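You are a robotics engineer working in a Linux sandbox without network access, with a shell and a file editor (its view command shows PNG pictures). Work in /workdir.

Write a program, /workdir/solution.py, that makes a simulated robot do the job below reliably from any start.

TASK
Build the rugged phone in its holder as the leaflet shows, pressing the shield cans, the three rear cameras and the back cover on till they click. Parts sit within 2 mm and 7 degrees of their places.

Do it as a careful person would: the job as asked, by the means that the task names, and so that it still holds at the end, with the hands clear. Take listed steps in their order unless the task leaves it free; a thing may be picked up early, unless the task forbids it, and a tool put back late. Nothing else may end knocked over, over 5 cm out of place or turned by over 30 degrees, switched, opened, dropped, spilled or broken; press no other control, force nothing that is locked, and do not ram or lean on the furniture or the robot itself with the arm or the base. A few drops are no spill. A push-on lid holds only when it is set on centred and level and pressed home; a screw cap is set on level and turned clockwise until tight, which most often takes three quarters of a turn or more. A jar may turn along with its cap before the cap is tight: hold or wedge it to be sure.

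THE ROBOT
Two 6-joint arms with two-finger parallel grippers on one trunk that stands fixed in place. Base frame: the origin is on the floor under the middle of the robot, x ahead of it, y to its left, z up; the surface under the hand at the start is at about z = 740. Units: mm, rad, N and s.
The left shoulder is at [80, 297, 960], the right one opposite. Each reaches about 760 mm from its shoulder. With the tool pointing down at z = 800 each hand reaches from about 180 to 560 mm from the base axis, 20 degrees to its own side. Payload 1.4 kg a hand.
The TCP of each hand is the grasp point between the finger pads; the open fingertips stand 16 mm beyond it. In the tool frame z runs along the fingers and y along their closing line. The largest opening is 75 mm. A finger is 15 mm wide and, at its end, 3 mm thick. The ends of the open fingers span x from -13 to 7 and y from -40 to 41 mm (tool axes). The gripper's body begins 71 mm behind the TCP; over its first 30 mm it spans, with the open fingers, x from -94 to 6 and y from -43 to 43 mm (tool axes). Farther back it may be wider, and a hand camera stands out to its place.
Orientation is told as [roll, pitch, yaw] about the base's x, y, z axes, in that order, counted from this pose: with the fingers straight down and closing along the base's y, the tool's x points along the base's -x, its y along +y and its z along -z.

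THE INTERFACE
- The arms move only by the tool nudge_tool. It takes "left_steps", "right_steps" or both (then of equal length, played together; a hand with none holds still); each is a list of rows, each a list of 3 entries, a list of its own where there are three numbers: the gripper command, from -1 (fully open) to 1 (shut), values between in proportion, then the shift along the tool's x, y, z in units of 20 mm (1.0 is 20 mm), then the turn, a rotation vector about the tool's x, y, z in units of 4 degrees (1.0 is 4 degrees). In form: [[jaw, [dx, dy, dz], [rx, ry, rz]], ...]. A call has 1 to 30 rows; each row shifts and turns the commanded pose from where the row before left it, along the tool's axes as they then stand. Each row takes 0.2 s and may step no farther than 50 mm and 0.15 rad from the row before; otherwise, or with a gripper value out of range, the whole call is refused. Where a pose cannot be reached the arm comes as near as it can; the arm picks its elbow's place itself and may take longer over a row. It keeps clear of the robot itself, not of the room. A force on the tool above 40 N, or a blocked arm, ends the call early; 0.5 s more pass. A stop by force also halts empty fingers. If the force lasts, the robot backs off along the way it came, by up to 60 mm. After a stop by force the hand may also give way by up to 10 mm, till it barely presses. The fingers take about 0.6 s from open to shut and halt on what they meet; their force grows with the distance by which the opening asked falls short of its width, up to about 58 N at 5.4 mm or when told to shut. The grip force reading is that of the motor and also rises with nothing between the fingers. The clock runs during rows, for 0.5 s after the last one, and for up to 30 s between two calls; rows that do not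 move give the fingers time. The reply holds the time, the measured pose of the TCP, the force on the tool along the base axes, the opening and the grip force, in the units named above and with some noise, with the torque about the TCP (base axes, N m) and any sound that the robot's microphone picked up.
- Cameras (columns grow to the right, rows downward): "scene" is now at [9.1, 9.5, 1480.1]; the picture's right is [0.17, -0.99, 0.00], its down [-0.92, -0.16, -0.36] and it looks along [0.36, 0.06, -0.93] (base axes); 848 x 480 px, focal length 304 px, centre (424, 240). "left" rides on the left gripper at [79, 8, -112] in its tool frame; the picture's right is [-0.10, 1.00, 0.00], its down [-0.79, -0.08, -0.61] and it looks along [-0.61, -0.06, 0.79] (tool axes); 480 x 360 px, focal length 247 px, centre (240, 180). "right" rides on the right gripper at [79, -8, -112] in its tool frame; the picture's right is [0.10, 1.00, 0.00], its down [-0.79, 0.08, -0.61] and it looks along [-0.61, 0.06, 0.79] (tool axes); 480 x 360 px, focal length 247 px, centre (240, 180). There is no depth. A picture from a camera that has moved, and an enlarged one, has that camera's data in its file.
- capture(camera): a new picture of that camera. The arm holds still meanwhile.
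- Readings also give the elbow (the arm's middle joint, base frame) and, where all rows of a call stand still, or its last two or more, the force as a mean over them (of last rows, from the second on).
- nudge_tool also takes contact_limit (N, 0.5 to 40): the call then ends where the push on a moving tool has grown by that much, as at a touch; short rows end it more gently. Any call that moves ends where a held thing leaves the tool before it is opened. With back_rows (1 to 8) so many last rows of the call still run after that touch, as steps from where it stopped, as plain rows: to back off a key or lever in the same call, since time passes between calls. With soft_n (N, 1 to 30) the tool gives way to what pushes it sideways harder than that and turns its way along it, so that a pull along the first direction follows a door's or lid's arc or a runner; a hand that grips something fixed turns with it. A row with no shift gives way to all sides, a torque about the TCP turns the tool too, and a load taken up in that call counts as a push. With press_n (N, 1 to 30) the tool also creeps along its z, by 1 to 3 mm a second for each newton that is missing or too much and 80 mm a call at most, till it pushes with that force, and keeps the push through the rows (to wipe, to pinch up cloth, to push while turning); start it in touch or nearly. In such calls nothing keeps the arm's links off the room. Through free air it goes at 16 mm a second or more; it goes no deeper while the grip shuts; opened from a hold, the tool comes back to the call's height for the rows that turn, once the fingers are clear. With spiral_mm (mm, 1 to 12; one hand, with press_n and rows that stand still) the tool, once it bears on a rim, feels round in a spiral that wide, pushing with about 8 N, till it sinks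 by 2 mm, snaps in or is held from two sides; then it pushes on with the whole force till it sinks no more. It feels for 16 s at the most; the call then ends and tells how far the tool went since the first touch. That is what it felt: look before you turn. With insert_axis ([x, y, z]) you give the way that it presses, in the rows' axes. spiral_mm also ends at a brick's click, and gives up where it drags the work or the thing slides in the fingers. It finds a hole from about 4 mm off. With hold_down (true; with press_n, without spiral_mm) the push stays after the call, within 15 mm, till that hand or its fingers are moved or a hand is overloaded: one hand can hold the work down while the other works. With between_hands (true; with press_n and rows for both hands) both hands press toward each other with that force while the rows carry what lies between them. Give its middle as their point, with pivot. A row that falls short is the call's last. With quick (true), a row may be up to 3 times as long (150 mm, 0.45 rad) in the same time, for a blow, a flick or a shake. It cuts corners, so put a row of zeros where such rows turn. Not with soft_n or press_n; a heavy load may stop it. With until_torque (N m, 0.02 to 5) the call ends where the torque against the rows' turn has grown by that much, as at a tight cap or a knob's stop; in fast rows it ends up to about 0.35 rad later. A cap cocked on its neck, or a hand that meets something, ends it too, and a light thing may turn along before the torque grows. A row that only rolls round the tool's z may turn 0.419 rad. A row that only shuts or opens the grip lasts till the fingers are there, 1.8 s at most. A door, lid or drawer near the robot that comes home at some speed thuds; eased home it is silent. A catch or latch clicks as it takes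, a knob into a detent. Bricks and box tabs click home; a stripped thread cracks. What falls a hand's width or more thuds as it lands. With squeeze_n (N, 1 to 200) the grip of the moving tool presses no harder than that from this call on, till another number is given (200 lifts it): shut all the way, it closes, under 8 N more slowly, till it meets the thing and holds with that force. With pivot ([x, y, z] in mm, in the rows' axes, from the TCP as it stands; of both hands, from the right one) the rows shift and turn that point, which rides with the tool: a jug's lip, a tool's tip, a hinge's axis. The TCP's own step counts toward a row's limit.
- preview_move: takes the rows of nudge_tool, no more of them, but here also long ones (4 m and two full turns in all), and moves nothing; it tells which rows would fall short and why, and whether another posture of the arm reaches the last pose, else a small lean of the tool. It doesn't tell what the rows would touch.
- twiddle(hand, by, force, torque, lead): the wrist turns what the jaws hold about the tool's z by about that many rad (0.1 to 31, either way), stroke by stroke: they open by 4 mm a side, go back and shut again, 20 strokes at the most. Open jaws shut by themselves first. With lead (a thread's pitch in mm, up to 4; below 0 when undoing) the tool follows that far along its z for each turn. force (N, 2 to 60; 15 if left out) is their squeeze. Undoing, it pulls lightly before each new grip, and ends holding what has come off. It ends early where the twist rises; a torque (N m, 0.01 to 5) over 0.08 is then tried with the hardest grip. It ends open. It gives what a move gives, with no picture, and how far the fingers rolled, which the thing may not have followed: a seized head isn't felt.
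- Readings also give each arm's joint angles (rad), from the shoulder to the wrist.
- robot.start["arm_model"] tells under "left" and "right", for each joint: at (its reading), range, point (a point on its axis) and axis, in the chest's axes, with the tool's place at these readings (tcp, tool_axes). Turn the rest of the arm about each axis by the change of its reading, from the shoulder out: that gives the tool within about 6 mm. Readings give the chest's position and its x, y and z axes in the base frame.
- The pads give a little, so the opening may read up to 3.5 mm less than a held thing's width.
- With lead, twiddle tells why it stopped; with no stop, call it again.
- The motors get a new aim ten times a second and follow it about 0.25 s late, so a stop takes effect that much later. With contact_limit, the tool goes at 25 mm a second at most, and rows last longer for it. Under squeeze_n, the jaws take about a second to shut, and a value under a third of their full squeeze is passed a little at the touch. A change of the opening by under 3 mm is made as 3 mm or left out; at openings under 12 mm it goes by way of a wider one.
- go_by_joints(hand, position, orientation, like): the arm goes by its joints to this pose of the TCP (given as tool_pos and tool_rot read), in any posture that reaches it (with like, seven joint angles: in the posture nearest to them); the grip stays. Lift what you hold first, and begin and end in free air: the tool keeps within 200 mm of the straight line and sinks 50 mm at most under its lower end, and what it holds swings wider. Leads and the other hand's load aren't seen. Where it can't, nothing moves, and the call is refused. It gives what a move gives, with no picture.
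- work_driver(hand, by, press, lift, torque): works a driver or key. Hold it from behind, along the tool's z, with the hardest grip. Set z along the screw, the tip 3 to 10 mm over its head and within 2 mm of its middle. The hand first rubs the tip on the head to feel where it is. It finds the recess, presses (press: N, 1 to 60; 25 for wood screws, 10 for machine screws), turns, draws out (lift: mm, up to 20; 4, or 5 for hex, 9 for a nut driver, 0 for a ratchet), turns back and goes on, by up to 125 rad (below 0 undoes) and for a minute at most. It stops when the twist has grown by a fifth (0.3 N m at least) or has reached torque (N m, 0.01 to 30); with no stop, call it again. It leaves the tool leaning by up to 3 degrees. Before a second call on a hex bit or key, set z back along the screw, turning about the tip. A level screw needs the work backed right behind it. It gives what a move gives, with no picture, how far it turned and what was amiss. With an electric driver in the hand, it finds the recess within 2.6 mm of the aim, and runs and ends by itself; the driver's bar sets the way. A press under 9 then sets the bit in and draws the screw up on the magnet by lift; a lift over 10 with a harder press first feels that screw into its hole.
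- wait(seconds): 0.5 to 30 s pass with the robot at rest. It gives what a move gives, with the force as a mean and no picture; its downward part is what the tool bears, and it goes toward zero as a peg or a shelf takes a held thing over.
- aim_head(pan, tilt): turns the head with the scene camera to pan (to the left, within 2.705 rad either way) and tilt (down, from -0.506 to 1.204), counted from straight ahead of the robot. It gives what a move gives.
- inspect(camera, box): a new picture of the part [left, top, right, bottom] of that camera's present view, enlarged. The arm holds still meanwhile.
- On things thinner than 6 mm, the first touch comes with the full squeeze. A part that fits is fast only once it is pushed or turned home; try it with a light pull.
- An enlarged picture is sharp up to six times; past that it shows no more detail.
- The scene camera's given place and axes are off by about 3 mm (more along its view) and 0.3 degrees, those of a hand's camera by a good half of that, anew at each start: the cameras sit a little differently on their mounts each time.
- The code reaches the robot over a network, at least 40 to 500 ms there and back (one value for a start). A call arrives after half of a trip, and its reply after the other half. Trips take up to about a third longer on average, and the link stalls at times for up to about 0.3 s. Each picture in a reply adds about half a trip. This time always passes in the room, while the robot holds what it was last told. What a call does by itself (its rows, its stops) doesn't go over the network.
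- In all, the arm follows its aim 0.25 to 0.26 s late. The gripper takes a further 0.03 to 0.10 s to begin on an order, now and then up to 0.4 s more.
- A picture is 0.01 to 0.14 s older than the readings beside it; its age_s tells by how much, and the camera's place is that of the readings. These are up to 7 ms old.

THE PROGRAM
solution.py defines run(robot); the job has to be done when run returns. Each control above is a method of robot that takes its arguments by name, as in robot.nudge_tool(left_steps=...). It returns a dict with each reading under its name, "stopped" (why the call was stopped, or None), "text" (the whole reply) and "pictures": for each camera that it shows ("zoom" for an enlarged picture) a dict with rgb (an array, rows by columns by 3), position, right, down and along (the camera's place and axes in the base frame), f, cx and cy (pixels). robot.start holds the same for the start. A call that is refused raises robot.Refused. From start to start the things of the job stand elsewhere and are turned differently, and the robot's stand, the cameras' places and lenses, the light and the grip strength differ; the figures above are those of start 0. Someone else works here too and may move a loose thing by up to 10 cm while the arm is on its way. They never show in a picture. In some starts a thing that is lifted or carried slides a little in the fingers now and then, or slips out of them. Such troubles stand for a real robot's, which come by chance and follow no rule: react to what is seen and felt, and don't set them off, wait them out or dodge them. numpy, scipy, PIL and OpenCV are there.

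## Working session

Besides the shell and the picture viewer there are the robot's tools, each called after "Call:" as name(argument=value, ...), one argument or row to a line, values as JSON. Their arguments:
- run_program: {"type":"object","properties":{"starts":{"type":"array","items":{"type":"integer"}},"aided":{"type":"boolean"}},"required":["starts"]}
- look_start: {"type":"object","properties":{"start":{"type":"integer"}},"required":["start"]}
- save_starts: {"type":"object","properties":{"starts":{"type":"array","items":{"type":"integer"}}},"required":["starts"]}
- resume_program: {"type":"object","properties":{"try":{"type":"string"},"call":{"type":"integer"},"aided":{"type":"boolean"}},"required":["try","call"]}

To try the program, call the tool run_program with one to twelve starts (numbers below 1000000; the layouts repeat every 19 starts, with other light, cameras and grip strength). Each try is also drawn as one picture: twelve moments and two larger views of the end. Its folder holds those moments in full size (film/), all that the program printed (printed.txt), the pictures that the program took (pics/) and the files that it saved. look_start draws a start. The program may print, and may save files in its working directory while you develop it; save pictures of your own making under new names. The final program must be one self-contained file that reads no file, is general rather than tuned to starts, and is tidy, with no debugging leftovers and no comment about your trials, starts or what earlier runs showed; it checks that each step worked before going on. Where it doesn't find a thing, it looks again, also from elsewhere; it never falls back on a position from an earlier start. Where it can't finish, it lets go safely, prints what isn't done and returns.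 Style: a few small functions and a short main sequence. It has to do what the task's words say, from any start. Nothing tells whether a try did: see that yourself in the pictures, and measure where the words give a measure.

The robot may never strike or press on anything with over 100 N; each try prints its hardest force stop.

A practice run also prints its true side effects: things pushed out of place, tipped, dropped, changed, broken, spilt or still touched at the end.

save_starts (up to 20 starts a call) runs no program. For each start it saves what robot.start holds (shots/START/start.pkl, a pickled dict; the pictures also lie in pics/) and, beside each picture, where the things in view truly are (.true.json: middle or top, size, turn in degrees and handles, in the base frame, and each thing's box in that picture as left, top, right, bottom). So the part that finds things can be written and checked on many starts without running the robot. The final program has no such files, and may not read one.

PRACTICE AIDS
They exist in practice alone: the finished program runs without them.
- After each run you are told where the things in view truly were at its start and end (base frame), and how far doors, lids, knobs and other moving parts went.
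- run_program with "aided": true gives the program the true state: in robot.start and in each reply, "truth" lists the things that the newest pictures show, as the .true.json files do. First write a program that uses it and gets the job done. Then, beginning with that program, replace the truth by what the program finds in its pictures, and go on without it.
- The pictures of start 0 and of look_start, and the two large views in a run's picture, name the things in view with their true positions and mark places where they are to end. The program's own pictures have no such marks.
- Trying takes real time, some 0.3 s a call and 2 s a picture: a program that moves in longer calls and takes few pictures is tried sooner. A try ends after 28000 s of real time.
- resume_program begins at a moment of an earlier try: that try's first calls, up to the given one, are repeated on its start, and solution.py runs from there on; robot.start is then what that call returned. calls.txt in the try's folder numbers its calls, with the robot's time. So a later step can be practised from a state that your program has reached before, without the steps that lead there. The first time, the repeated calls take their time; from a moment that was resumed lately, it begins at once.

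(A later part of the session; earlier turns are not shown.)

```bash
cd /workdir && cat src/e_arm.py src/f_plan.py
```

```text
# ---------------------------------------------------------------- arms
# A hand's pose has its origin between the ends of the fingers, y along the closing line, z up the fingers and
# x away from its camera.

UPRIGHT = np.diag([-1.0, 1.0, -1.0])
TIPS = pose((2, 0, 16), UPRIGHT)
JOINTS = [0, 1, 3, 4, 5, 6]
STIFFNESS = np.array([80, 80, 80, 10, 10, 10]) * 1000.0
FRICTION = np.array([0.0045, 0.013, 0.009, 0.007, 0.0085, 0.005])
SLACK, BENT, CARRY = 0.0025, 0.42, 48
# A finger's sections: height, the far edge's x and the thickness.
FINGER = np.array([[0, 8, 3.2], [20, 26, 7.5], [60, 67, 24], [75, 80, 27]])
# The front edge of the plate that the arms stand on, in the base frame.
PLATE = np.array([163, 0, 856])
FINGERTIPS = np.array([[-4, -39.35, 0.65], [-4, 39.35, 0.65]])


class Failed(Exception):
    """A step didn't work."""


class Stopped(Failed):
    """The robot ended a move early."""


class Lost(Failed):
    """A part isn't where it was."""


def hand_pose(p, yaw, tilt):
    return pose(p, turn('yz', -tilt, yaw))


class Chain:
    """The joints and links of one arm, in the base frame."""

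    def __init__(self, start, side):
        model, chest = start['arm_model'][side], np.array(start['chest position'])
        self.at, self.range = np.array(model['at'])[JOINTS], np.array(model['range'])[JOINTS].T + [[0.02], [-0.02]]
        self.range[0, 2] = BENT
        self.points, self.axes = np.array(model['point'])[JOINTS] + chest, unit(np.array(model['axis'])[JOINTS])
        self.home = pose(model['tcp'] + chest, Rotation.from_matrix(np.transpose(model['tool_axes'])).as_matrix()) @ TIPS

    def forward(self, q):
        """The hand's poses and Jacobians for rows of joint angles."""
        q = np.atleast_2d(q)
        spins = Rotation.from_rotvec(((q - self.at)[..., None] * self.axes).reshape(-1, 3)).as_matrix().reshape(-1, 6, 3, 3)
        T, axes, points = np.tile(np.eye(4), (len(q), 1, 1)), np.zeros((len(q), 6, 3)), np.zeros((len(q), 6, 3))
        for j in range(6):
            axes[:, j], points[:, j] = T[:, :3, :3] @ self.axes[j], T[:, :3, :3] @ self.points[j] + T[:, :3, 3]
            T[:, :3, :3] = T[:, :3, :3] @ spins[:, j]
            T[:, :3, 3] = points[:, j] - T[:, :3, :3] @ self.points[j]
        T = T @ self.home
        return T, np.concatenate([np.cross(axes, T[:, None, :3, 3] - points), axes], 2).mT

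    def inverse(self, T, q=None, rounds=20, offsets=0):
        """Joint angles for the hand's poses, and by how many mm each falls short."""
        T, scale = np.reshape(T, (-1, 4, 4)), np.array([1, 1, 1, 200, 200, 200])
        if q is None:
            bearing = np.arctan2(*(T[:, :2, 3] - self.points[0, :2]).T[::-1])
            roll = (np.arctan2(-T[:, 0, 1], T[:, 1, 1]) - bearing + np.pi) % (2 * np.pi) - np.pi
            q = np.c_[-bearing, np.tile([0.8, 1.3, 1.0, 1.57], (len(T), 1)), roll]
        q = np.atleast_2d(q)
        for _ in range(rounds):
            now, J = self.forward(q + offsets)
            gap = scale * np.c_[T[:, :3, 3] - now[:, :3, 3], Rotation.from_matrix(T[:, :3, :3] @ now[:, :3, :3].mT).as_rotvec()]
            J, step = J * scale[:, None], 0 * q
            for _ in range(2):
                J = J * ~((q <= self.range[0]) & (step < 0) | (q >= self.range[1]) & (step > 0))[:, None]
                step = np.linalg.solve(J.mT @ J + 4 * np.eye(6), J.mT @ gap[..., None])[..., 0]
            q = np.clip(q + step / np.maximum(1, np.abs(step).max(1, keepdims=True) / 0.3), *self.range)
        return q, np.linalg.norm(gap, axis=1)


class Arm(Chain):
    """One arm: its readings, what has been learnt about their errors, and moves that allow for its friction."""

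    def __init__(self, robot, side):
        super().__init__(robot.start, side)
        self.robot, self.side, self.jaw = robot, side, 75.0
        self.parked, self.calibrated, self.snapped, self.held = False, False, False, None
        # The readings' errors: six joint offsets, the sag of three joints under load, and the mat's place and turn.
        self.errors, self.cov = np.zeros(13), np.diag(np.r_[[0.04] * 6, [0.015] * 3, 8, 8, 6, 0.6] ** 2)
        # How far each joint trails its command: whichever way it moves, and on top of that against its motion.
        self.drag, self.drag_cov = np.c_[np.zeros(6), FRICTION], np.tile(np.diag([0.005, 0.002]) ** 2, (6, 1, 1))
        self.q = np.array(robot.start[side + '_joint angles'])[JOINTS]
        self.turret = self.q[0]
        self.note(robot.start)
        self.aim, self.command = self.reading, self.q
        self.camera = self.mount = inv(self.reading) @ camera_pose(robot.start['pictures'][side])
        self.reset()

    def note(self, reply):
        """Takes in the readings of a reply."""
        self.reply, self.width, self.force = reply, reply[self.side + '_width'], np.array(reply[self.side + '_force'])
        axes = Rotation.from_euler('xyz', reply[self.side + '_tool_rot']).as_matrix() @ UPRIGHT
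        self.snapped |= 'snap' in reply['text'] or 'click' in reply['text']
        self.reading = pose(reply[self.side + '_tool_pos'], axes) @ TIPS
        q = self.inverse(self.reading, np.array(reply[self.side + '_joint angles'])[JOINTS], 2)[0][0]
        moved, self.q = np.abs(q - self.q).sum(), q
        self.turret = np.clip(self.turret, q[0] - SLACK, q[0] + SLACK)
        self.cov[:6, :6] += np.eye(6) * 0.002 ** 2 * min(moved, 1)
        self.drag_cov[:, 0, 0] += np.array([0.001, 0.003, 0.003, 0.003, 0.002, 0.001]) ** 2 * moved ** 2 + 0.0003 ** 2

    def offsets(self, q, errors):
        return errors[:6] + np.r_[0, errors[6:9], 0, 0] * self.forward(q)[1][:, 2] / 300

    def pose(self, change=0):
        """Where the hand truly is, in the mat frame."""
        errors = self.errors + change
        return inv(flat(*errors[9:])) @ self.forward(np.r_[self.turret, self.q[1:]] + self.offsets(self.q, errors))[0][0]

    def angles(self, targets):
        """What the joints read with the hand at poses in the mat frame, and by how many mm each falls short."""
        targets = flat(*self.errors[9:]) @ targets
        q = self.inverse(targets, rounds=12)[0]
        offsets = self.offsets(q - self.errors[:6], self.errors)
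        return self.inverse(targets, q - offsets, 6, offsets)

    def reach(self, target):
        q, short = self.angles(target)
        if short[0] > 1:
            raise Failed('a pose is out of reach')
        return q[0]

    def learn(self, seen, cov):
        """Corrects the errors by the camera's pose as a picture shows it."""
        ahead = self.mount @ pose((0, 0, FOCUS))
        back = inv(self.pose() @ ahead)
        H = np.transpose([step_of(back @ self.pose(d * 1e-5) @ ahead) / 1e-5 for d in np.eye(13)])
        gain = self.cov @ H.T @ np.linalg.inv(H @ self.cov @ H.T + cov)
        self.errors = self.errors + gain @ step_of(back @ seen @ pose((0, 0, FOCUS)))
        self.cov = self.cov - gain @ H @ self.cov
        self.cov = (self.cov + self.cov.T) / 2

    def send(self, commands, **options):
        """Moves through the commanded joint angles, one row each."""
        rows = []
        for aim in self.forward(np.clip(commands, *self.range))[0]:
            step = step_of(TIPS @ inv(self.aim) @ aim @ inv(TIPS))
            parts = int(max(np.linalg.norm(step[:3]) / 45, np.linalg.norm(step[3:]) / 0.14)) + 1
            for k in range(parts, 0, -1):
                step = step_of(TIPS @ inv(self.aim) @ aim @ inv(TIPS)) / k
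                rows.append([float(np.clip(1 - self.jaw / 37.5, -1, 1)), list(step[:3] / 20), list(np.degrees(step[3:]) / 4)])
                self.aim = aim if k == 1 else self.aim @ inv(TIPS) @ step_pose(step) @ TIPS
        self.command = commands[-1]
        for first in range(0, len(rows), 30):
            self.note(self.robot.nudge_tool(**{self.side + '_steps': rows[first:first + 30]}, **options))
            if self.reply['stopped']:
                self.aim, self.command = self.reading, self.q
                raise Stopped(self.reply['stopped'])

    def reset(self):
        """Sets the robot's own aim to the command anew: the two drift apart over many moves."""
        command = np.clip(self.command, *self.range)
        aim = self.forward(command)[0][0]
        tool = aim @ inv(TIPS)
        with suppress(self.robot.Refused):
            self.note(self.robot.go_by_joints(hand=self.side, position=list(tool[:3, 3]), like=list(np.insert(command, 2, 0)),
                                              orientation=list(Rotation.from_matrix(tool[:3, :3] @ UPRIGHT).as_euler('xyz'))))
            self.aim = aim

    def trailed(self, command, way):
        """Learns from how far the joints have stayed behind a command after a free move the given ways."""
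        H = np.c_[np.ones(6), way]
        PH = np.einsum('jab,jb->ja', self.drag_cov, H)
        gain = PH / ((PH * H).sum(1) + 0.003 ** 2)[:, None]
        self.drag += gain * np.clip(command - self.q - (self.drag * H).sum(1), -0.012, 0.012)[:, None]
        self.drag_cov -= gain[:, :, None] * PH[:, None]

    def rise(self, q):
        """Joint steps that raise the fingertips by 1 mm, with every joint in motion so that none sticks."""
        J = self.forward(q)[1][0]
        return np.linalg.solve(np.vstack([J[:3], np.eye(6)[[0, 2, 5]]]), [0, 0, 1, 0.0008, -0.0016, 0.0006])

    def column(self, q, heights, way=-1):
        """Commands that go down (-1) or up (1) through the given heights above the joint angles."""
        up = self.rise(q)
        return q + self.drag[:, 0] + way * self.drag[:, 1] * np.sign(up) + np.outer(heights, up)

    def bearing(self, q, forces):
        """Commands that press straight down from the joint angles with the given forces."""
        return self.column(q, [0]) - np.outer(forces, self.forward(q)[1][0, 2] / STIFFNESS)

    def come_down(self, target, height=20, before=None, push=0):
        """Comes straight down to a pose from above it, and rests there or bears on it with a force."""
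        q = self.reach(target) - np.r_[SLACK, np.zeros(5)]
        if before is None:
            before = self.column(self.q, np.array([0.15, 0.4, 0.8]) * max(target[2, 3] + height - self.pose()[2, 3], 0), 1)
        commands = [*before, *self.column(q, height * np.array([1, 1, 0.6, 0.3, 0.12, 0.04, 0]))]
        if push:
            self.send([*commands, *self.bearing(q, push * np.array([0.1, 0.25, 0.5, 0.75, 1, 1]))])
        else:
            self.send([*commands, commands[-1], q + self.drag[:, 0]])
            self.trailed(commands[-1], -np.sign(self.rise(q)))
        self.turret = self.q[0] + SLACK

    def click(self):
        """Presses straight down from where the fingers bear, harder and harder till a click is heard, and rises again."""
        above, down = self.column(self.q, [5], 1)[0], -(self.reading @ inv(TIPS))[2, :3]
        for force in (8, 12, 16, 20, 25, 30, 30):
            if not self.snapped:
                self.note(self.robot.nudge_tool(**{self.side + '_steps': [[1, [0, 0, 0], [0, 0, 0]]] * 15}, press_n=force, insert_axis=list(down)))
                say('  press', self.side, force, self.pose()[:3, 3], 'F', self.force, self.snapped, self.reply['stopped'])
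        self.command = above
        self.reset()
        say('  risen', self.pose()[:3, 3], self.force)

    def lift(self, height):
        """Goes straight up."""
        self.send(self.column(self.q, [0, 3, min(8, height), height, height], 1))

    def go(self, target, level=CARRY):
        """Goes up to a level, over to a pose and down to it."""
        q, height, self.parked = self.reach(target), max(20, level - target[2, 3]), False
        if self.pose()[2, 3] < level - 3:
            self.lift(level - self.pose()[2, 3])
        self.reset()
        ends = np.array([self.command, self.column(q, [height])[0]])
        places = self.forward(ends)[0][:, :3, 3]
        count = int(max(np.linalg.norm(places[1] - places[0]) / 22, np.abs(ends[1] - ends[0]).max() / 0.09)) + 2
        share = (1 - np.cos(np.pi * np.arange(1, count) / count))[:, None] / 2
        path = ends[0] + share * (ends[1] - ends[0])
        poses = self.forward(path)[0]
        poses[:, :3, 3] = places[0] + share * (places[1] - places[0])
        self.come_down(target, height, self.inverse(poses, path, 6)[0])

    def park(self):
        if not self.parked:
            self.go(inv(flat(*self.errors[9:])) @ hand_pose((250, 400 if self.side == 'left' else -400, 950), 0, 0))
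        self.parked = True

    def grip(self, jaw, **options):
        self.jaw = jaw
        self.send([self.command] * 2, **options)

    def view(self, box=None):
        """A new picture of the hand's camera, or of a part of its view, with the fingers and the robot's plate masked."""
        if box is None:
            picture = self.robot.capture(camera=self.side)['pictures'][self.side]
        else:
            picture = self.robot.inspect(camera=self.side, box=[float(b) for b in box])['pictures']['zoom']
        view = View(picture, self.mount, box is not None)
        for s in SIDES:
            corners = np.array([[(x, s * (self.width / 2 + y), z) for x in (-5.3, far) for y in (-0.2, thick + 1)] for z, far, thick in FINGER])
            for k in range(len(FINGER) - 1):
                outline = cv2.convexHull(np.rint(view.pixels(corners[k:k + 2].reshape(-1, 3))).astype(np.int32))
                cv2.fillConvexPoly(view.free, outline, 0)
        view.free[max(0, int(view.pixels(np.array([-5, 40, 74]))[1])):] = 0
        view.T = self.pose() @ self.mount
        eye = flat(*self.errors[9:]) @ view.T
        if eye[2, 3] > PLATE[2]:
            normal = np.cross(PLATE + (8, 0, 0) - eye[:3, 3], (0, 1, 0)) @ eye[:3, :3]
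            v, u = np.indices(view.free.shape)
            view.free[normal[0] * (u - view.centre[0]) + normal[1] * (v - view.centre[1]) + normal[2] * view.f < 0] = 0
        view.free = cv2.erode(view.free, np.ones((7, 7), np.uint8))
        return view

    def calibrate(self):
        """Corrects the camera's mount by where it shows the open fingertips against the mat. Tells whether that worked."""
        rays = []
        for point in FINGERTIPS:
            middle = View(self.robot.start['pictures'][self.side], self.mount).pixels(point)
            view = self.view(np.r_[middle - (40, 30), middle + (40, 30)])
            view.T = self.mount
            rays.append(view.rays(fingertip(view)[None])[0])
        across = np.eye(3) - np.einsum('ka,kb->kab', rays, rays)
        eye = np.linalg.lstsq(np.vstack(across), np.einsum('kab,kb->ka', across, FINGERTIPS).ravel())[0]
        miss = np.abs(np.einsum('kab,kb->ka', across, FINGERTIPS - eye)).max()
        say('tips', self.side, round(miss, 3), eye - self.camera[:3, 3])
        if miss < 0.4 and np.linalg.norm(eye - self.camera[:3, 3]) < 9:
            self.mount, self.calibrated = pose(eye, self.mount[:3, :3]), True
            self.cov[:6, :6] += np.eye(6) * 0.01 ** 2
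        return self.calibrated

    def look(self, things, others=(), close=None):
        """Looks, finds the hand's true pose by the things of known place, and gives the views.

        close: a point in the mat frame and the size in mm of what is to be seen enlarged round it.
        """
        views = [self.view()]
        guess, best = views[0].T, (0, None, None)
        for reach, roll in ((0, 0), (40, 0), (60, 4), (60, -4), (60, 8), (60, -8)):
            views[0].T = guess @ inv(self.mount) @ flat(0, 0, 0, roll) @ self.mount
            best = max(best, (*place_camera(views, things, others, reach), views[0].T), key=lambda b: b[0])
            if best[0] > 0.62:
                break
        share, cov, views[0].T = best
        if share < 0.45:
            raise Failed('the hand camera finds no bearings')
        if close is not None:
            point, size = close
            half = np.clip(size / 2 * views[0].f / np.linalg.norm(point - guess[:3, 3]), 40, 200) * np.array([1, 0.75])
            middle = np.clip(views[0].pixels(point), half, (480, 360) - half)
            views.append(self.view(np.r_[middle - half, middle + half]))
            views[1].T = views[0].T
            share, cov = place_camera(views, things, others, 0, rounds=(5, 3))
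        self.learn(views[0].T, 4 * cov + np.diag([0.03] * 3 + [0.0008] * 3) ** 2)
        self.share = share
        for view in views:
            view.T = self.pose() @ self.mount
        return views


# ---------------------------------------------------------------- planning

TILTS = np.arange(0, 41, 5)
GAPS = (22, 12, 8, 5, 3.5)
# The fingertips, the camera, and the corners of the gripper's body.
HULL = np.array([(0, 0, 0), (-77, 0, 128)] + [(x, 30 * s, 100) for x in (5, 78) for s in SIDES])
SPOTS = np.array([(x, y, 0.0) for x in range(-200, 81, 20) for y in range(-320, 321, 20)])


def above(T, height):
    return pose((0, 0, height)) @ T


def extent(name):
    """A part's size along x and y, and its height."""
    solids = np.asarray(SHAPES[name])
    return np.r_[2 * (np.abs(solids[:, :2]) + solids[:, 2:4]).max(0), solids[:, 5].max()]


def patch(size, step):
    """Points all over a rectangle round the origin."""
    return np.array([(x, y, 0) for x in np.linspace(-size[0] / 2, size[0] / 2, int(size[0] / step) + 2)
                     for y in np.linspace(-size[1] / 2, size[1] / 2, int(size[1] / step) + 2)])


def heights(things, points):
    """The top of whatever stands under each point."""
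    top = np.full(len(points), -8.0)
    for solids, T in things:
        local = carry(inv(T), points)
        solids = np.asarray(solids)
        solids = solids[((solids[:, :2] + solids[:, 2:4] > local[:, :2].min(0)) & (solids[:, :2] - solids[:, 2:4] < local[:, :2].max(0))).all(1)]
        beyond = np.maximum(np.abs(local[:, None, :2] - solids[:, :2]) - solids[:, 2:4] + solids[:, 6:7], 0)
        inside = np.linalg.norm(beyond, axis=2) <= solids[:, 6]
        top = np.maximum(top, np.where(inside, points[:, 2:] + solids[:, 5] - local[:, 2:], -8).max(1, initial=-8))
    return top


def bare(things, points):
    return np.abs(heights(things, points)).max() < 0.5


def overlap(things, hand, width, gap):
    """How much higher the hand has to be for its fingers to clear the things while they open from a width by a gap."""
    points = []
    for z in (0, 1.5, 3, 5, 8, 12):
        far, thick = (np.interp(z, FINGER[:, 0], FINGER[:, k]) for k in (1, 2))
        points += [(x, s * (width / 2 + y), z) for x in np.linspace(-5.5, far + 0.5, 9) for s in SIDES
                   for y in np.linspace(0.4, thick + gap / 2 + 0.3, 7)]
    points = carry(hand, points)
    return (heights(things, points) - points[:, 2]).max()


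def clearance(arm, hands):
    """How many mm the hand and its camera stay from the robot's plate and shoulders at each of the poses."""
    points = (flat(*arm.errors[9:]) @ hands @ np.c_[HULL, np.ones(len(HULL))].T)[:, :3].mT
    plate = np.linalg.norm(np.maximum(points[:, 1:] - PLATE, 0)[..., ::2], axis=2)
    shoulder = np.linalg.norm(np.abs(points[:, :2, :2]) - np.abs(arm.points[0, :2]), axis=2) - (100, 45)
    return np.c_[plate, shoulder].min(1)


def strain(arm, hands):
    """What it costs an arm to work at each of the poses: infinite where it can't."""
    (q, short), clear = arm.angles(np.array(hands)), clearance(arm, np.array(hands))
    room = np.minimum(q - arm.range[0], arm.range[1] - q)
    cost = (np.maximum(0.35 - room, 0) * (1, 1, 20, 10, 10, 5)).sum(1) + 0.15 * np.maximum(35 - clear, 0)
    return np.where((short < 0.5) & (room.min(1) > 0.1) & (clear > 14), cost, np.inf)


class Grip:
    """A way to hold a part: the arm, the hand's pose and its level axes in the part's frame, the part's width there, and the cost."""

    def __init__(self, arm, name, yaw, tilt):
        _, _, widths, low = PARTS[name]
        self.arm, self.name, self.yaw, self.tilt, self.width = arm, name, yaw, tilt, widths[int(yaw % 180 == 0)]
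        slope = np.radians(tilt)
        ahead = 5 * np.cos(slope) - np.interp(tilt, (0, 10, 20, 35), (6.5, 5, 3.5, 2))
        self.axes = flat(0, 0, low, yaw)
        self.hand = self.axes @ hand_pose((ahead, 0, 5 * np.sin(slope)), 0, tilt)
        self.cost, self.gaps = ((tilt - 7) / 14) ** 2, [GAPS[0], GAPS[1]]

    def make_room(self, ends, things):
        """Chooses how far to open at the source (0) and the goal (1), and holds higher where the fingers need it."""
        raised = 0
        for end, T in ends.items():
            options = [(max(overlap(things, T @ self.hand, self.width, gap) - (-0.3, 1.1)[end], 0), gap) for gap in GAPS[end:]]
            lift, self.gaps[end] = min(options, key=lambda option: 6 * option[0] + (15, 6)[end] / option[1])
            raised, self.cost = max(raised, lift), self.cost + (15, 6)[end] / self.gaps[end] - 0.5
        self.hand, self.cost = above(self.hand, raised), self.cost + 6 * raised if raised < 1.2 else np.inf


def good_grips(arms, name, ends, things):
    """The best grips for a part at its source (0), its goal (1) or both."""
    options, chosen = [], []
    for arm in arms:
        grips = [Grip(arm, name, yaw, tilt) for yaw in range(0, 360, 15 if name in ROUND else 90) for tilt in TILTS]
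        grips = [grip for grip in grips if grip.width]
        for grip, cost in zip(grips, sum(strain(arm, [T @ grip.hand for grip in grips]) for T in ends.values())):
            grip.cost += cost
            options += [grip] * bool(cost < np.inf)
    for grip in sorted(options, key=lambda grip: grip.cost):
        if len(chosen) >= 3 and grip.cost > chosen[2].cost:
            break
        grip.make_room(ends, things)
        chosen = sorted(chosen + [grip] * bool(grip.cost < np.inf), key=lambda grip: grip.cost)
    return chosen[:3]


def stopover(arms, name, source, goal, things):
    """The cost, first grip and free place on the mat for taking a part to its goal in two legs."""
    size = extent(name)[:2] + 24
    spots = sorted(SPOTS[::2], key=lambda spot: np.linalg.norm(spot - source[:3, 3]) + np.linalg.norm(spot - goal[:3, 3]))
    spots = [spot for spot in spots if bare(things, spot + patch([size.min()] * 2, 7))][:24]
    places = [T for spot in spots for yaw in range(0, 360, 15) for T in [flat(*spot, yaw)] if bare(things, carry(T, patch(size, 7)))]
    legs = [good_grips(arms, name, ends, things) for ends in ({0: source}, {1: goal})]
    if not (places and all(legs)):
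        return np.inf, None, None
    first, second = (np.array([grip.cost + strain(grip.arm, [T @ grip.hand for T in places]) for grip in leg]) for leg in legs)
    costs = first + second.min(0)
    grip, place = np.unravel_index(costs.argmin(), costs.shape)
    return costs.min(), legs[0][grip], places[place]


def plan(arms, name, source, goal, things):
    """The grip for a part and where to put it: at its goal, or at a stopover where no one grip does well at both ends."""
    best = [(grip.cost, grip, goal) for grip in good_grips(arms, name, {0: source, 1: goal}, things)] or [(np.inf, None, None)]
    if best[0][0] > 6:
        cost, grip, place = stopover(arms, name, source, goal, things)
        best.append((cost + 3, grip, place))
    cost, grip, place = min(best, key=lambda option: option[0])
    if cost == np.inf:
        raise Failed('no grip suits the ' + name)
    return grip, place


def best_hand(arms, point, spot, tilts=TILTS):
    """The arm and the hand's pose that best bring a spot of the hand's frame to a point."""
    hands = [hand_pose(point, yaw, tilt) @ pose(np.negative(spot)) for yaw in range(0, 360, 15) for tilt in tilts]
    costs = [strain(arm, hands) + [((lean_of(hand) - 8) / 9) ** 2 + (yaw_of(hand) / 150) ** 2 for hand in hands] for arm in arms]
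    if np.min(costs) == np.inf:
        raise Failed('a place is out of reach')
    arm, hand = np.unravel_index(np.argmin(costs), np.shape(costs))
    return arms[arm], hands[hand]
```

```bash
cd /workdir && cat src/g_job.py; cat dev/hooks.py dev/pre.py dev/none.py dev/mk.sh dev/lg.sh
```

```text
# ---------------------------------------------------------------- finding

# How far a part may be from where it is expected, along and about its axes.
RESTING, LOOSE = (3, 3, 0.05, 0.3, 0.3, 8), (6, 6, 6, 12, 12, 8)
HELD, SLID = (0.4, 0.15, 0.2, 0.7, 1.5, 1), (4, 0.15, 3, 0.7, 8, 1)
LEFT, SHIFTED = (0.5, 0.5, 0.2, 2, 2, 3), (1.5, 1.5, 1, 4, 4, 4)
STATIONS = [np.array([x, y, 0]) for x in (-150, 0) for y in (-260, -90, 90, 260)]


class Bench:
    """The arms, and what lies where in the mat frame."""

    def __init__(self, robot):
        self.robot, self.arms = robot, [Arm(robot, side) for side in ('left', 'right')]
        self.where = {name: flat(x, y, FOAM, yaw) for name, (x, y, _, _, yaw) in KIT.items()}

    def things(self, *skip):
        return [(BOARD, np.eye(4)), (FRAME, np.eye(4))] + [(SHAPES[name], T) for name, T in self.where.items() if name not in skip]

    def goal(self, name):
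        place, base = PARTS[name][:2]
        return (self.where[base] if base else np.eye(4)) @ pose(place)

    def in_place(self, name):
        off = inv(self.goal(name)) @ self.where[name]
        return np.hypot(*off[:2, 3]) < 1.9 and off[2, 3] < 1.9 and lean_of(off) < 6 and abs(yaw_of(off)) < 6

    def take(self, arm):
        """Gets an arm ready to work over the mat, with the other one out of its way."""
        for other in self.arms:
            if other is not arm:
                other.park()
        if not arm.calibrated:
            calibrate(self, arm)


def find_mat(bench):
    """Finds the mat with the scene camera, or else with a hand's, and tells the arms where it is."""
    for camera, lean in (('scene', 0.1), ('scene', 0.5), ('left', 4), ('right', 4)):
        picture = bench.robot.capture(camera=camera)['pictures'][camera]
        view = View(picture, camera_pose(picture))
        guess = search(BOARD + FRAME, view, [], (480, 0, 748), 420, 0.3, 3)[1]
        mat, share = locate(BOARD + FRAME, guess, [view], [], (10, 10, 1, lean, lean, 2))
        say('mat', camera, mat[:3, 3], round(yaw_of(mat), 2), round(share, 2))
        for arm in bench.arms:
            arm.park()
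        if share > 0.35:
            for arm in bench.arms:
                arm.errors[9:] = *mat[:3, 3], yaw_of(mat)
            return
    raise Failed('the mat is not in sight')


def calibrate(bench, arm):
    """Takes an arm's first bearings from high up, then checks its camera's mount over bare mat."""
    point = np.array([-60, 130 if arm.side == 'left' else -130, 90])
    hand, arm.jaw = best_hand([arm], point, (0, 0, 0))[1], 75
    arm.go(hand)
    arm.look(bench.things())
    say('first look', arm.side, round(arm.share, 2), arm.errors)
    hand = pose((0, 0, 36), hand[:3, :3])
    eye, tips = carry(hand, arm.mount[:3, 3]), carry(hand, FINGERTIPS)
    behind = np.vstack([eye + (tip - eye) * eye[2] / (eye[2] - tip[2]) + patch((40, 36), 8) for tip in tips])
    spots = [spot for spot in sorted(SPOTS, key=lambda spot: np.linalg.norm(spot - point)) if bare(bench.things(), spot + behind)]
    hands = [pose(spot) @ hand for spot in spots]
    for k in np.argsort(strain(arm, hands).round(), kind='stable')[:12:3]:
        arm.go(hands[k])
        arm.look(bench.things())
        if arm.calibrate():
            say('mount', arm.side, hands[k][:3, 3], step_of(inv(arm.camera) @ arm.mount)[:3], round(arm.share, 2))
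            arm.look(bench.things())
            return
    raise Failed('the fingertips are not clear in the pictures')


def look_at(bench, arm, name, T):
    """A wide and an enlarged view of a part that is expected at a pose."""
    size = extent(name)
    return arm.look(bench.things(name), [(SHAPES[name], T)], (carry(T, (0, 0, size[2] / 2)), max(70, 1.4 * size.max())))


def survey(bench, name, point):
    """Looks down round a point from high up. Gives the score and the pose of the best match for a part."""
    arm, hand = best_hand(bench.arms, point, (35, 0, -210))
    bench.take(arm)
    arm.jaw = 75
    arm.go(hand)
    view = arm.look(bench.things(), close=(point, 380))[1]
    score, T = search(SHAPES[name], view, bench.things(), point, 160, 1.3, 6)
    ray = T[:3, 3] - view.T[:3, 3]
    return score, pose(ray / ray[2] * max(heights(bench.things(), T[None, :3, 3])[0], 0)) @ T


def examine(bench, name, guess, last):
    """Looks at a loose part from two sides and gives its pose: of those that look alike, the one nearest to its last."""
    arm, hand = best_hand(bench.arms, guess[:3, 3], (-10, 0, -55))
    bench.take(arm)
    arm.jaw, views, solids, others = 75, [], SHAPES[name], bench.things()
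    for s in SIDES:
        aside = hand @ pose((0, 40 * s, 0))
        arm.go(aside if strain(arm, [aside])[0] < np.inf else hand)
        views += look_at(bench, arm, name, guess)
    starts = [guess @ pose(rotation=turn('xyz', *lean, yaw)) for lean in ((0, 0), (20, 0), (-20, 0), (0, 9), (0, -9)) for yaw in (0, 180)]
    found = [locate(solids, T, views[1::2], others, LOOSE, 15) for T in starts]
    T = max(found, key=lambda match: match[1] + evidence(solids, match[0], views[1::2], others))[0]
    found = [locate(solids, T @ flat(0, 0, 0, yaw), views, others, LOOSE) for yaw in range(0, 360, 90)]
    T, share = max(found, key=lambda match: match[1] - abs(yaw_of(inv(last) @ match[0])) / 3000)
    say('   examined', name, np.array([t[1] for t in found]), T[:3, 3], round(yaw_of(T), 1), 'lean', round(lean_of(T), 1), 'evidence', round(evidence(solids, T, views[1::2], others), 2))
    if share < 0.35 or evidence(solids, T, views[1::2], others) < max(0.05, 0.8 - share):
        raise Lost('this is not the ' + name)
    ground = heights(others, carry(T, patch(extent(name)[:2] - 2, 4))).max()
    if lean_of(T) < 3 + 40 / extent(name).max() and abs(T[2, 3] - ground) < 1.5:
        T, share = locate(solids, flat(*T[:2, 3], ground, yaw_of(T)), views, others, RESTING)
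        say('   level', round(share, 2), T[:3, 3], round(yaw_of(T), 1))
    return T


def find(bench, name, last):
    """Searches for a part till it has been seen closely: round its last place first, then all over the mat."""
    bench.where.pop(name, None)
    near = last[:3, 3] * (1, 1, 0)
    for point in sorted([near, *STATIONS], key=lambda point: np.linalg.norm(point - near)):
        with suppress(Failed):
            score, guess = survey(bench, name, point)
            say('  search', name, point, round(score, 3), guess[:3, 3], round(yaw_of(guess)))
            if score > 0.12:
                bench.where[name] = examine(bench, name, guess, last)
                return
    raise Failed('the %s is not to be found' % name)


# ---------------------------------------------------------------- handling

def follow(name, guess, views, others, spreads, axes=np.eye(4)):
    """The pose of a part that has likely stayed at a guess, the share of its edges found, and whether it has shifted after all."""
    (stayed, share), (shifted, better) = (locate(SHAPES[name], guess, views, others, spread, reach, axes)
                                          for spread, reach in zip(spreads, (0, 8)))
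    say('    follow', round(share, 2), brief(inv(guess @ axes) @ stayed @ axes), '|', round(better, 2), brief(inv(guess @ axes) @ shifted @ axes), 'SHIFTED' * bool(better > max(share + 0.12, 0.45)))
    return (shifted, better, True) if better > max(share + 0.12, 0.45) else (stayed, share, False)


def see(bench, arm, name, *spreads):
    """Looks at a part where it was last known to be, and notes where it is."""
    views, others = look_at(bench, arm, name, bench.where[name]), bench.things(name)
    T, share, _ = follow(name, bench.where[name], views, others, spreads)
    if share < 0.45 and (share < 0.2 or evidence(SHAPES[name], T, views[1:], others) < 0.4):
        raise Lost('the %s is not where it was' % name)
    bench.where[name] = T


def see_held(bench, grip):
    """Looks at the part in the hand and gives its pose in the hand."""
    arm, name = grip.arm, grip.name
    if arm.width < grip.width - 3.5:
        raise Lost('the %s has slipped out' % name)
    views = look_at(bench, arm, name, arm.pose() @ arm.held)
    T, _, slid = follow(name, arm.pose() @ arm.held, views, bench.things(name), (HELD, SLID), grip.axes)
    if slid:
        arm.held = inv(arm.pose()) @ T
    return inv(arm.pose()) @ T


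def pick(bench, grip):
    """Takes a part into the hand."""
    arm, name = grip.arm, grip.name
    bench.take(arm)
    arm.jaw = min(grip.width + grip.gaps[0], 75)
    arm.go(above(bench.where[name] @ grip.hand, 14))
    for attempt in range(7):
        see(bench, arm, name, RESTING, RESTING)
        target = bench.where[name] @ grip.hand
        for again in range(5):
            off, high = step_of(inv(target) @ arm.pose()), arm.pose()[2, 3] - target[2, 3]
            say('  pick', attempt, again, 'share', round(arm.share, 2), 'off', off[:3], np.degrees(off[3:]), 'dz', round(high, 2))
            if abs(high) < 0.45 + 0.05 * attempt and abs(off[0]) < 1.2 and abs(off[1]) < 2:
                break
            arm.come_down(target)
        if not again:
            break
    arm.grip(0, squeeze_n=30)
    off = step_of(inv(grip.axes) @ grip.hand @ inv(arm.pose()) @ bench.where[name] @ grip.axes)
    say('  gripped', round(arm.width, 2), 'of', grip.width, 'in hand', off[:3], np.degrees(off[3:]))
    # The fingers have centred the part between them, and squared it unless it is round.
    arm.held = inv(grip.hand) @ grip.axes @ step_pose(off * (1, 0, 1, 1, 1, name in ROUND)) @ inv(grip.axes)
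    if not -3.5 < arm.width - grip.width < 1:
        raise Lost('the fingers missed the ' + name)


def put(bench, grip, goal):
    """Carries the held part to a goal, sets it down there and lets go."""
    arm, name = grip.arm, grip.name
    rim = max(heights(bench.things(name), carry(goal, patch(extent(name)[:2] + 6, 1.5))).max() - goal[2, 3], 0)
    arm.go(above(goal @ inv(arm.held), rim + 6), CARRY + max(PARTS[name][3] - 3, 0))
    seen, arm.snapped = see_held(bench, grip), False
    for attempt in range(8):
        arm.come_down(above(goal @ inv(seen), 0.5), 18 + rim, push=4)
        seen = see_held(bench, grip)
        off = inv(goal) @ arm.pose() @ seen
        say('  down', attempt, 'rim', round(rim, 1), 'seen', brief(off), 'F', arm.force, 'snapped', arm.snapped, 'width', arm.width)
        if arm.snapped or off[2, 3] < 1.8 and (np.abs(off[:2, 3]).max() < 1.4 or goal[2, 3] < 1):
            break
    bench.where[name], arm.held = arm.pose() @ seen, None
    arm.send(arm.bearing(arm.q, [1, 0]))
    arm.grip(min(grip.width + grip.gaps[1], 75))
    arm.lift(14)
    see(bench, arm, name, LEFT, SHIFTED)
    say('  left', brief(inv(goal) @ bench.where[name]))


def let_go(bench, name):
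    """After a mishap: sets down what a hand still holds right where it is, opens that hand and lifts it."""
    for arm in bench.arms:
        if arm.held is not None:
            T = bench.where[name] = arm.pose() @ arm.held
            arm.held = None
            say('  let go at', T[:3, 3], arm.width, arm.reply['text'][-300:])
            with suppress(Failed):
                if arm.width > 2.5:
                    ground = heights(bench.things(name), carry(T, patch(extent(name)[:2] - 4, 2))).max()
                    arm.come_down(above(arm.pose(), min(ground - T[2, 3], 0)), 3, push=2)
            arm.grip(min(arm.width + GAPS[1], 75))
            arm.lift(14)


def move(bench, name, goal):
    """Takes a part to a goal, in as many legs as it needs. After a mishap it finds the part again instead."""
    try:
        for _ in range(3):
            grip, place = plan(bench.arms, name, bench.where[name], goal, bench.things(name))
            say(name, grip.arm.side, grip.yaw, grip.tilt, 'cost', round(grip.cost, 2), grip.gaps, '' if place is goal else ('via', place[:3, 3], yaw_of(place)), 'clock', grip.arm.reply['clock'])
            pick(bench, grip)
            put(bench, grip, place)
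            if place is goal:
                break
    except Failed as why:
        say('FAILED', name, why, [(arm.side, arm.width, arm.held is not None) for arm in bench.arms])
        let_go(bench, name)
        find(bench, name, bench.where[name])


def press(bench, name):
    """Presses on a part with the shut fingers, harder and harder, till it clicks."""
    arm, hand = best_hand(bench.arms, carry(bench.where[name], (0, 0, extent(name)[2])), (-5, 0, 0), TILTS[1:])
    bench.take(arm)
    arm.jaw = 0
    arm.go(above(hand, 10))
    look_at(bench, arm, name, bench.where[name])
    for _ in range(3):
        arm.come_down(hand, push=3)
        if np.linalg.norm((arm.pose() - hand)[:2, 3]) < 2:
            break
    arm.click()


# ---------------------------------------------------------------- the job

def uncover(bench, name):
    """Lays aside on the mat whatever leans on a part."""
    for other in 3 * list(bench.where):
        T = bench.where[other]
        if other != name and lean_of(T) > 3 and (heights([(SHAPES[name], bench.where[name])], carry(T, patch(extent(other)[:2] + 4, 3))) > 0).any():
            say('clearing', other)
            move(bench, other, stopover(bench.arms, other, T, bench.goal(other), bench.things(other))[2])


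def fit_part(bench, name):
    """Puts one part in its place in the phone, and clicks it in if it is of that kind."""
    uncover(bench, name)
    for arm in bench.arms:
        arm.snapped = False
    for _ in range(6):
        move(bench, name, bench.goal(name))
        if bench.in_place(name) and name not in CLICKS:
            return
        if bench.in_place(name) and not any(arm.snapped for arm in bench.arms):
            with suppress(Failed):
                press(bench, name)
        if name in CLICKS and any(arm.snapped for arm in bench.arms):
            bench.where[name] = bench.goal(name)
            return
        say('AGAIN', name, brief(inv(bench.goal(name)) @ bench.where[name]))
    raise Failed('the %s does not go in' % name)


def run(robot):
    bench, todo = Bench(robot), list(PARTS)
    try:
        find_mat(bench)
        bracket = bench.where.pop('camera bracket')
        find(bench, 'back cover', pose(2 * MAT_MIDDLE))
        find(bench, 'camera bracket', bracket)
        while todo:
            fit_part(bench, todo[0])
            say('DONE', todo[0], round(time.time() - T0))
            todo.pop(0)
    except (Failed, robot.Refused) as why:
        print('Stopped because %s. Not fitted: %s.' % (why, ', '.join(todo)))
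        say('GAVE UP', why)
        let_go(bench, todo[0])
    for arm in bench.arms:
        with suppress(Failed):
            arm.park()
import time
T0=time.time()
def draw(view,edges,s=2,reach=3):
    im=cv2.resize(view.rgb.astype(np.uint8)[...,::-1],None,fx=s,fy=s,interpolation=cv2.INTER_CUBIC)
    m=cv2.resize(view.free,im.shape[1::-1],interpolation=cv2.INTER_NEAREST)==0
    im[m]=im[m]//2+np.array([60,0,60],np.uint8)
    for e in edges:
        if not len(e.points): continue
        f,st=peaks(e.responses(reach),np.zeros(len(e.points)),1.0)
        for p,ok in zip(view.pixels(e.points),(st>.35)&(abs(f)<1.2)):
            cv2.circle(im,tuple(np.rint(((p+.5)*s-.5)*16).astype(int)),16,(0,255,0) if ok else (0,0,255),-1,cv2.LINE_AA,4)
    return im
_locate=locate; COUNT=[0]
def locate(solids,guess,views,others,spread,reach=0,axes=np.eye(4)):
    T,share=_locate(solids,guess,views,others,spread,reach,axes)
    if reach and spread is not RESTING and spread[0]!=10 or spread is RESTING and reach: return T,share
    COUNT[0]+=1
    name=[n for n in SHAPES if SHAPES[n] is solids]
    pickle.dump(dict(name=name,guess=guess,T=T,share=share,spread=spread,reach=reach,axes=axes,others=[(np.asarray(s,np.float32),t) for s,t in others],views=[dict(jpg=cv2.imencode('.png',v.rgb.astype(np.uint8))[1],f=v.f,centre=v.centre,enlarged=v.enlarged,free=cv2.imencode('.png',v.free)[1],T=v.T) for v in views]),open('loc%03d.pkl'%COUNT[0],'wb'))
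    with open('log.txt','a') as f: f.write('[%d]'%COUNT[0])
    return T,share
def brief(T):
    s=step_of(T); return '%s %s'%(s[:3],np.degrees(s[3:]).round(1))
_search=search
def search(solids,view,known,*a):
    COUNT[0]+=1; v=view
    pickle.dump(dict(name=[n for n in SHAPES if SHAPES[n] is solids],args=a,others=[(np.asarray(s,np.float32),t) for s,t in known],views=[dict(jpg=cv2.imencode('.png',v.rgb.astype(np.uint8))[1],f=v.f,centre=v.centre,enlarged=True,free=cv2.imencode('.png',v.free)[1],T=v.T)]),open('loc%03d.pkl'%COUNT[0],'wb'))
    with open('log.txt','a') as f: f.write('[%d]'%COUNT[0])
    return _search(solids,view,known,*a)
def resumed(robot,start,upto,extra={}):
    """A bench at a later moment: the parts before upto lie in the phone."""
    first=pickle.load(open('/workdir/shots/%d/start.pkl'%(start%19),'rb'))
    now=dict(robot.start); now['arm_model']=first['arm_model']; pics={}
    for side in ('left','right'):
        pics[side]=robot.capture(camera=side)['pictures'][side]
    now['pictures']=pics
    now.update({k:v for k,v in robot.wait(seconds=0.5).items() if k!='pictures'}); robot.start=now
    bench=Bench(robot)
    for arm in bench.arms: arm.errors[9:12]=*ORG[start%19],748; arm.jaw=arm.width
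    bench.where.pop('camera bracket')
    for name in list(PARTS)[:list(PARTS).index(upto) if upto else None]: bench.where[name]=bench.goal(name)
    bench.where.update(extra)
    return bench
_run=run
def run(robot):
    cap=robot.capture
    def capture(**k):
        r=cap(**k)
        if 'truth' in r:
            with open('truth.pkl','ab') as f: pickle.dump((COUNT[0],r['clock'] if 'clock' in r else None,r['truth']),f)
        return r
    try: robot.capture=capture
    except Exception as e: say('no hook',e)
    _run(robot)
import pickle
ORG={0:(410,86),1:(560,-64),2:(510,-14),3:(410,-14),4:(460,86),5:(460,86),6:(510,-14),7:(460,86),8:(460,36),9:(510,86),10:(410,86),11:(460,-14),12:(560,136),13:(410,86),14:(510,36),15:(510,-14),16:(460,36),17:(510,136),18:(510,86)}
np.set_printoptions(precision=2,suppress=True,linewidth=200)
def say(*a):
    with open('log.txt','a') as f: print(*a,file=f)
def kit_things(skip=()):
    return [(BOARD,np.eye(4)),(FRAME,np.eye(4))]+[(SHAPES[n],flat(k[0],k[1],FOAM,k[4])) for n,k in KIT.items() if n in SHAPES and n not in skip and n!='camera bracket']
def true_origin(robot):
    t={x['name']:x for x in robot.start['truth']}
    k=[n for n in ('earpiece','main board','loudspeaker','charging coil','sim reader','large camera','port guard') if n in t][0]
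    O=np.array(t[k]['centre'])-[*KIT[k][:2],0]; O[2]=748
    return O
#!/bin/bash
cd /workdir; cat src/[a-x]_*.py dev/pre.py dev/hooks.py dev/$1.py > solution.py
#!/bin/bash
# short log of a run
sed 's/np.float64//g; s/\(\[[0-9]*\]\)*\(\[[0-9]*\]\)/\2/' /workdir/runs/$1/log.txt | grep -v -E "${2:-first look|tips|^  pick|held share|DONE}" | cut -c1-${3:-150}
```

```bash
cd /workdir && ls runs | tail -30; ls dev; grep -l preview dev/*.py; grep -rh -i "preview" runs/*/printed.txt runs/*/log.txt 2>/dev/null | head -10; grep -rh -i "would meet\|out of reach" runs/*/printed.txt runs/*/log.txt runs/*/calls.txt 2>/dev/null | cut -c1-500 | sort | uniq -c | sort -rn | head -20
```

```text
022_start0
023_start0
024_start0
025_start0
026_start1
026_start14
027_start1
027_start14
028_start1
028_start12
028_start16
028_start4
028_start5
028_start6
029_start14
029_start3
030_start3
031_start14
032_start14
033_start14
034_start20
034_start22
034_start31
034_start38
035_start38
036_start31
036_start38
037_start38
038_start31
038_start38
P.json
ba.pkl
ba.py
base.py
e1.py
e10.py
e11.py
e12.py
e13.py
e14.py
e15.py
e16.py
e17.py
e18.py
e19.py
e2.py
e3.py
e4.py
e5.py
e6.py
e7.py
e8.py
e9.py
fr10.pkl
fr3.pkl
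g_old.py
groups.pkl
hooks.py
kin.py
lg.sh
lib.py
log10.pkl
log3.pkl
mk.sh
model_t.py
mont.py
none.py
pre.py
reach.py
s2.py
show.py
t1.py
t10.py
t11.py
t12.py
t13.py
t14.py
t15.py
t16.py
t17.py
t18.py
t19.py
t2.py
t20.py
t21.py
t22.py
t23.py
t24.py
t25.py
t26.py
t27.py
t28.py
t29.py
t3.py
t4.py
t5.py
t6.py
t7.py
t8.py
t9.py
tips.pkl
tools.py
tr.py
dev/e15.py
      2 <run_path>.Failed: a pose is out of reach
      2     raise Failed('a pose is out of reach')
      1 left hand out of reach, approached as far as the arm can: row 3 (row 3: the arm would meet the robot's body; short by 16.0 mm and 0.0 rad)
      1 None ['stopped', 'text', 'clock', 'left_tool_pos', 'left_tool_rot', 'left_force', 'left_wrist_torque', 'left_width', 'left_gripper_force', 'left_joint angles', 'left_elbow', 'left hand out of reach, approached as far as the arm can', 'right_tool_pos', 'right_tool_rot', 'right_force', 'right_wrist_torque', 'right_width', 'right_gripper_force', 'right_joint angles', 'right_elbow', "left joints allow a turn about the tool's z of", 'chest position', 'chest axes', 'pictures', 'arm_model']
      1 FAILED earpiece a pose is out of reach [('left', 18.9, True), ('right', 75.0, False)]
      1 <run_path>.Failed: a place is out of reach
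      1     raise Failed('a place is out of reach')
```

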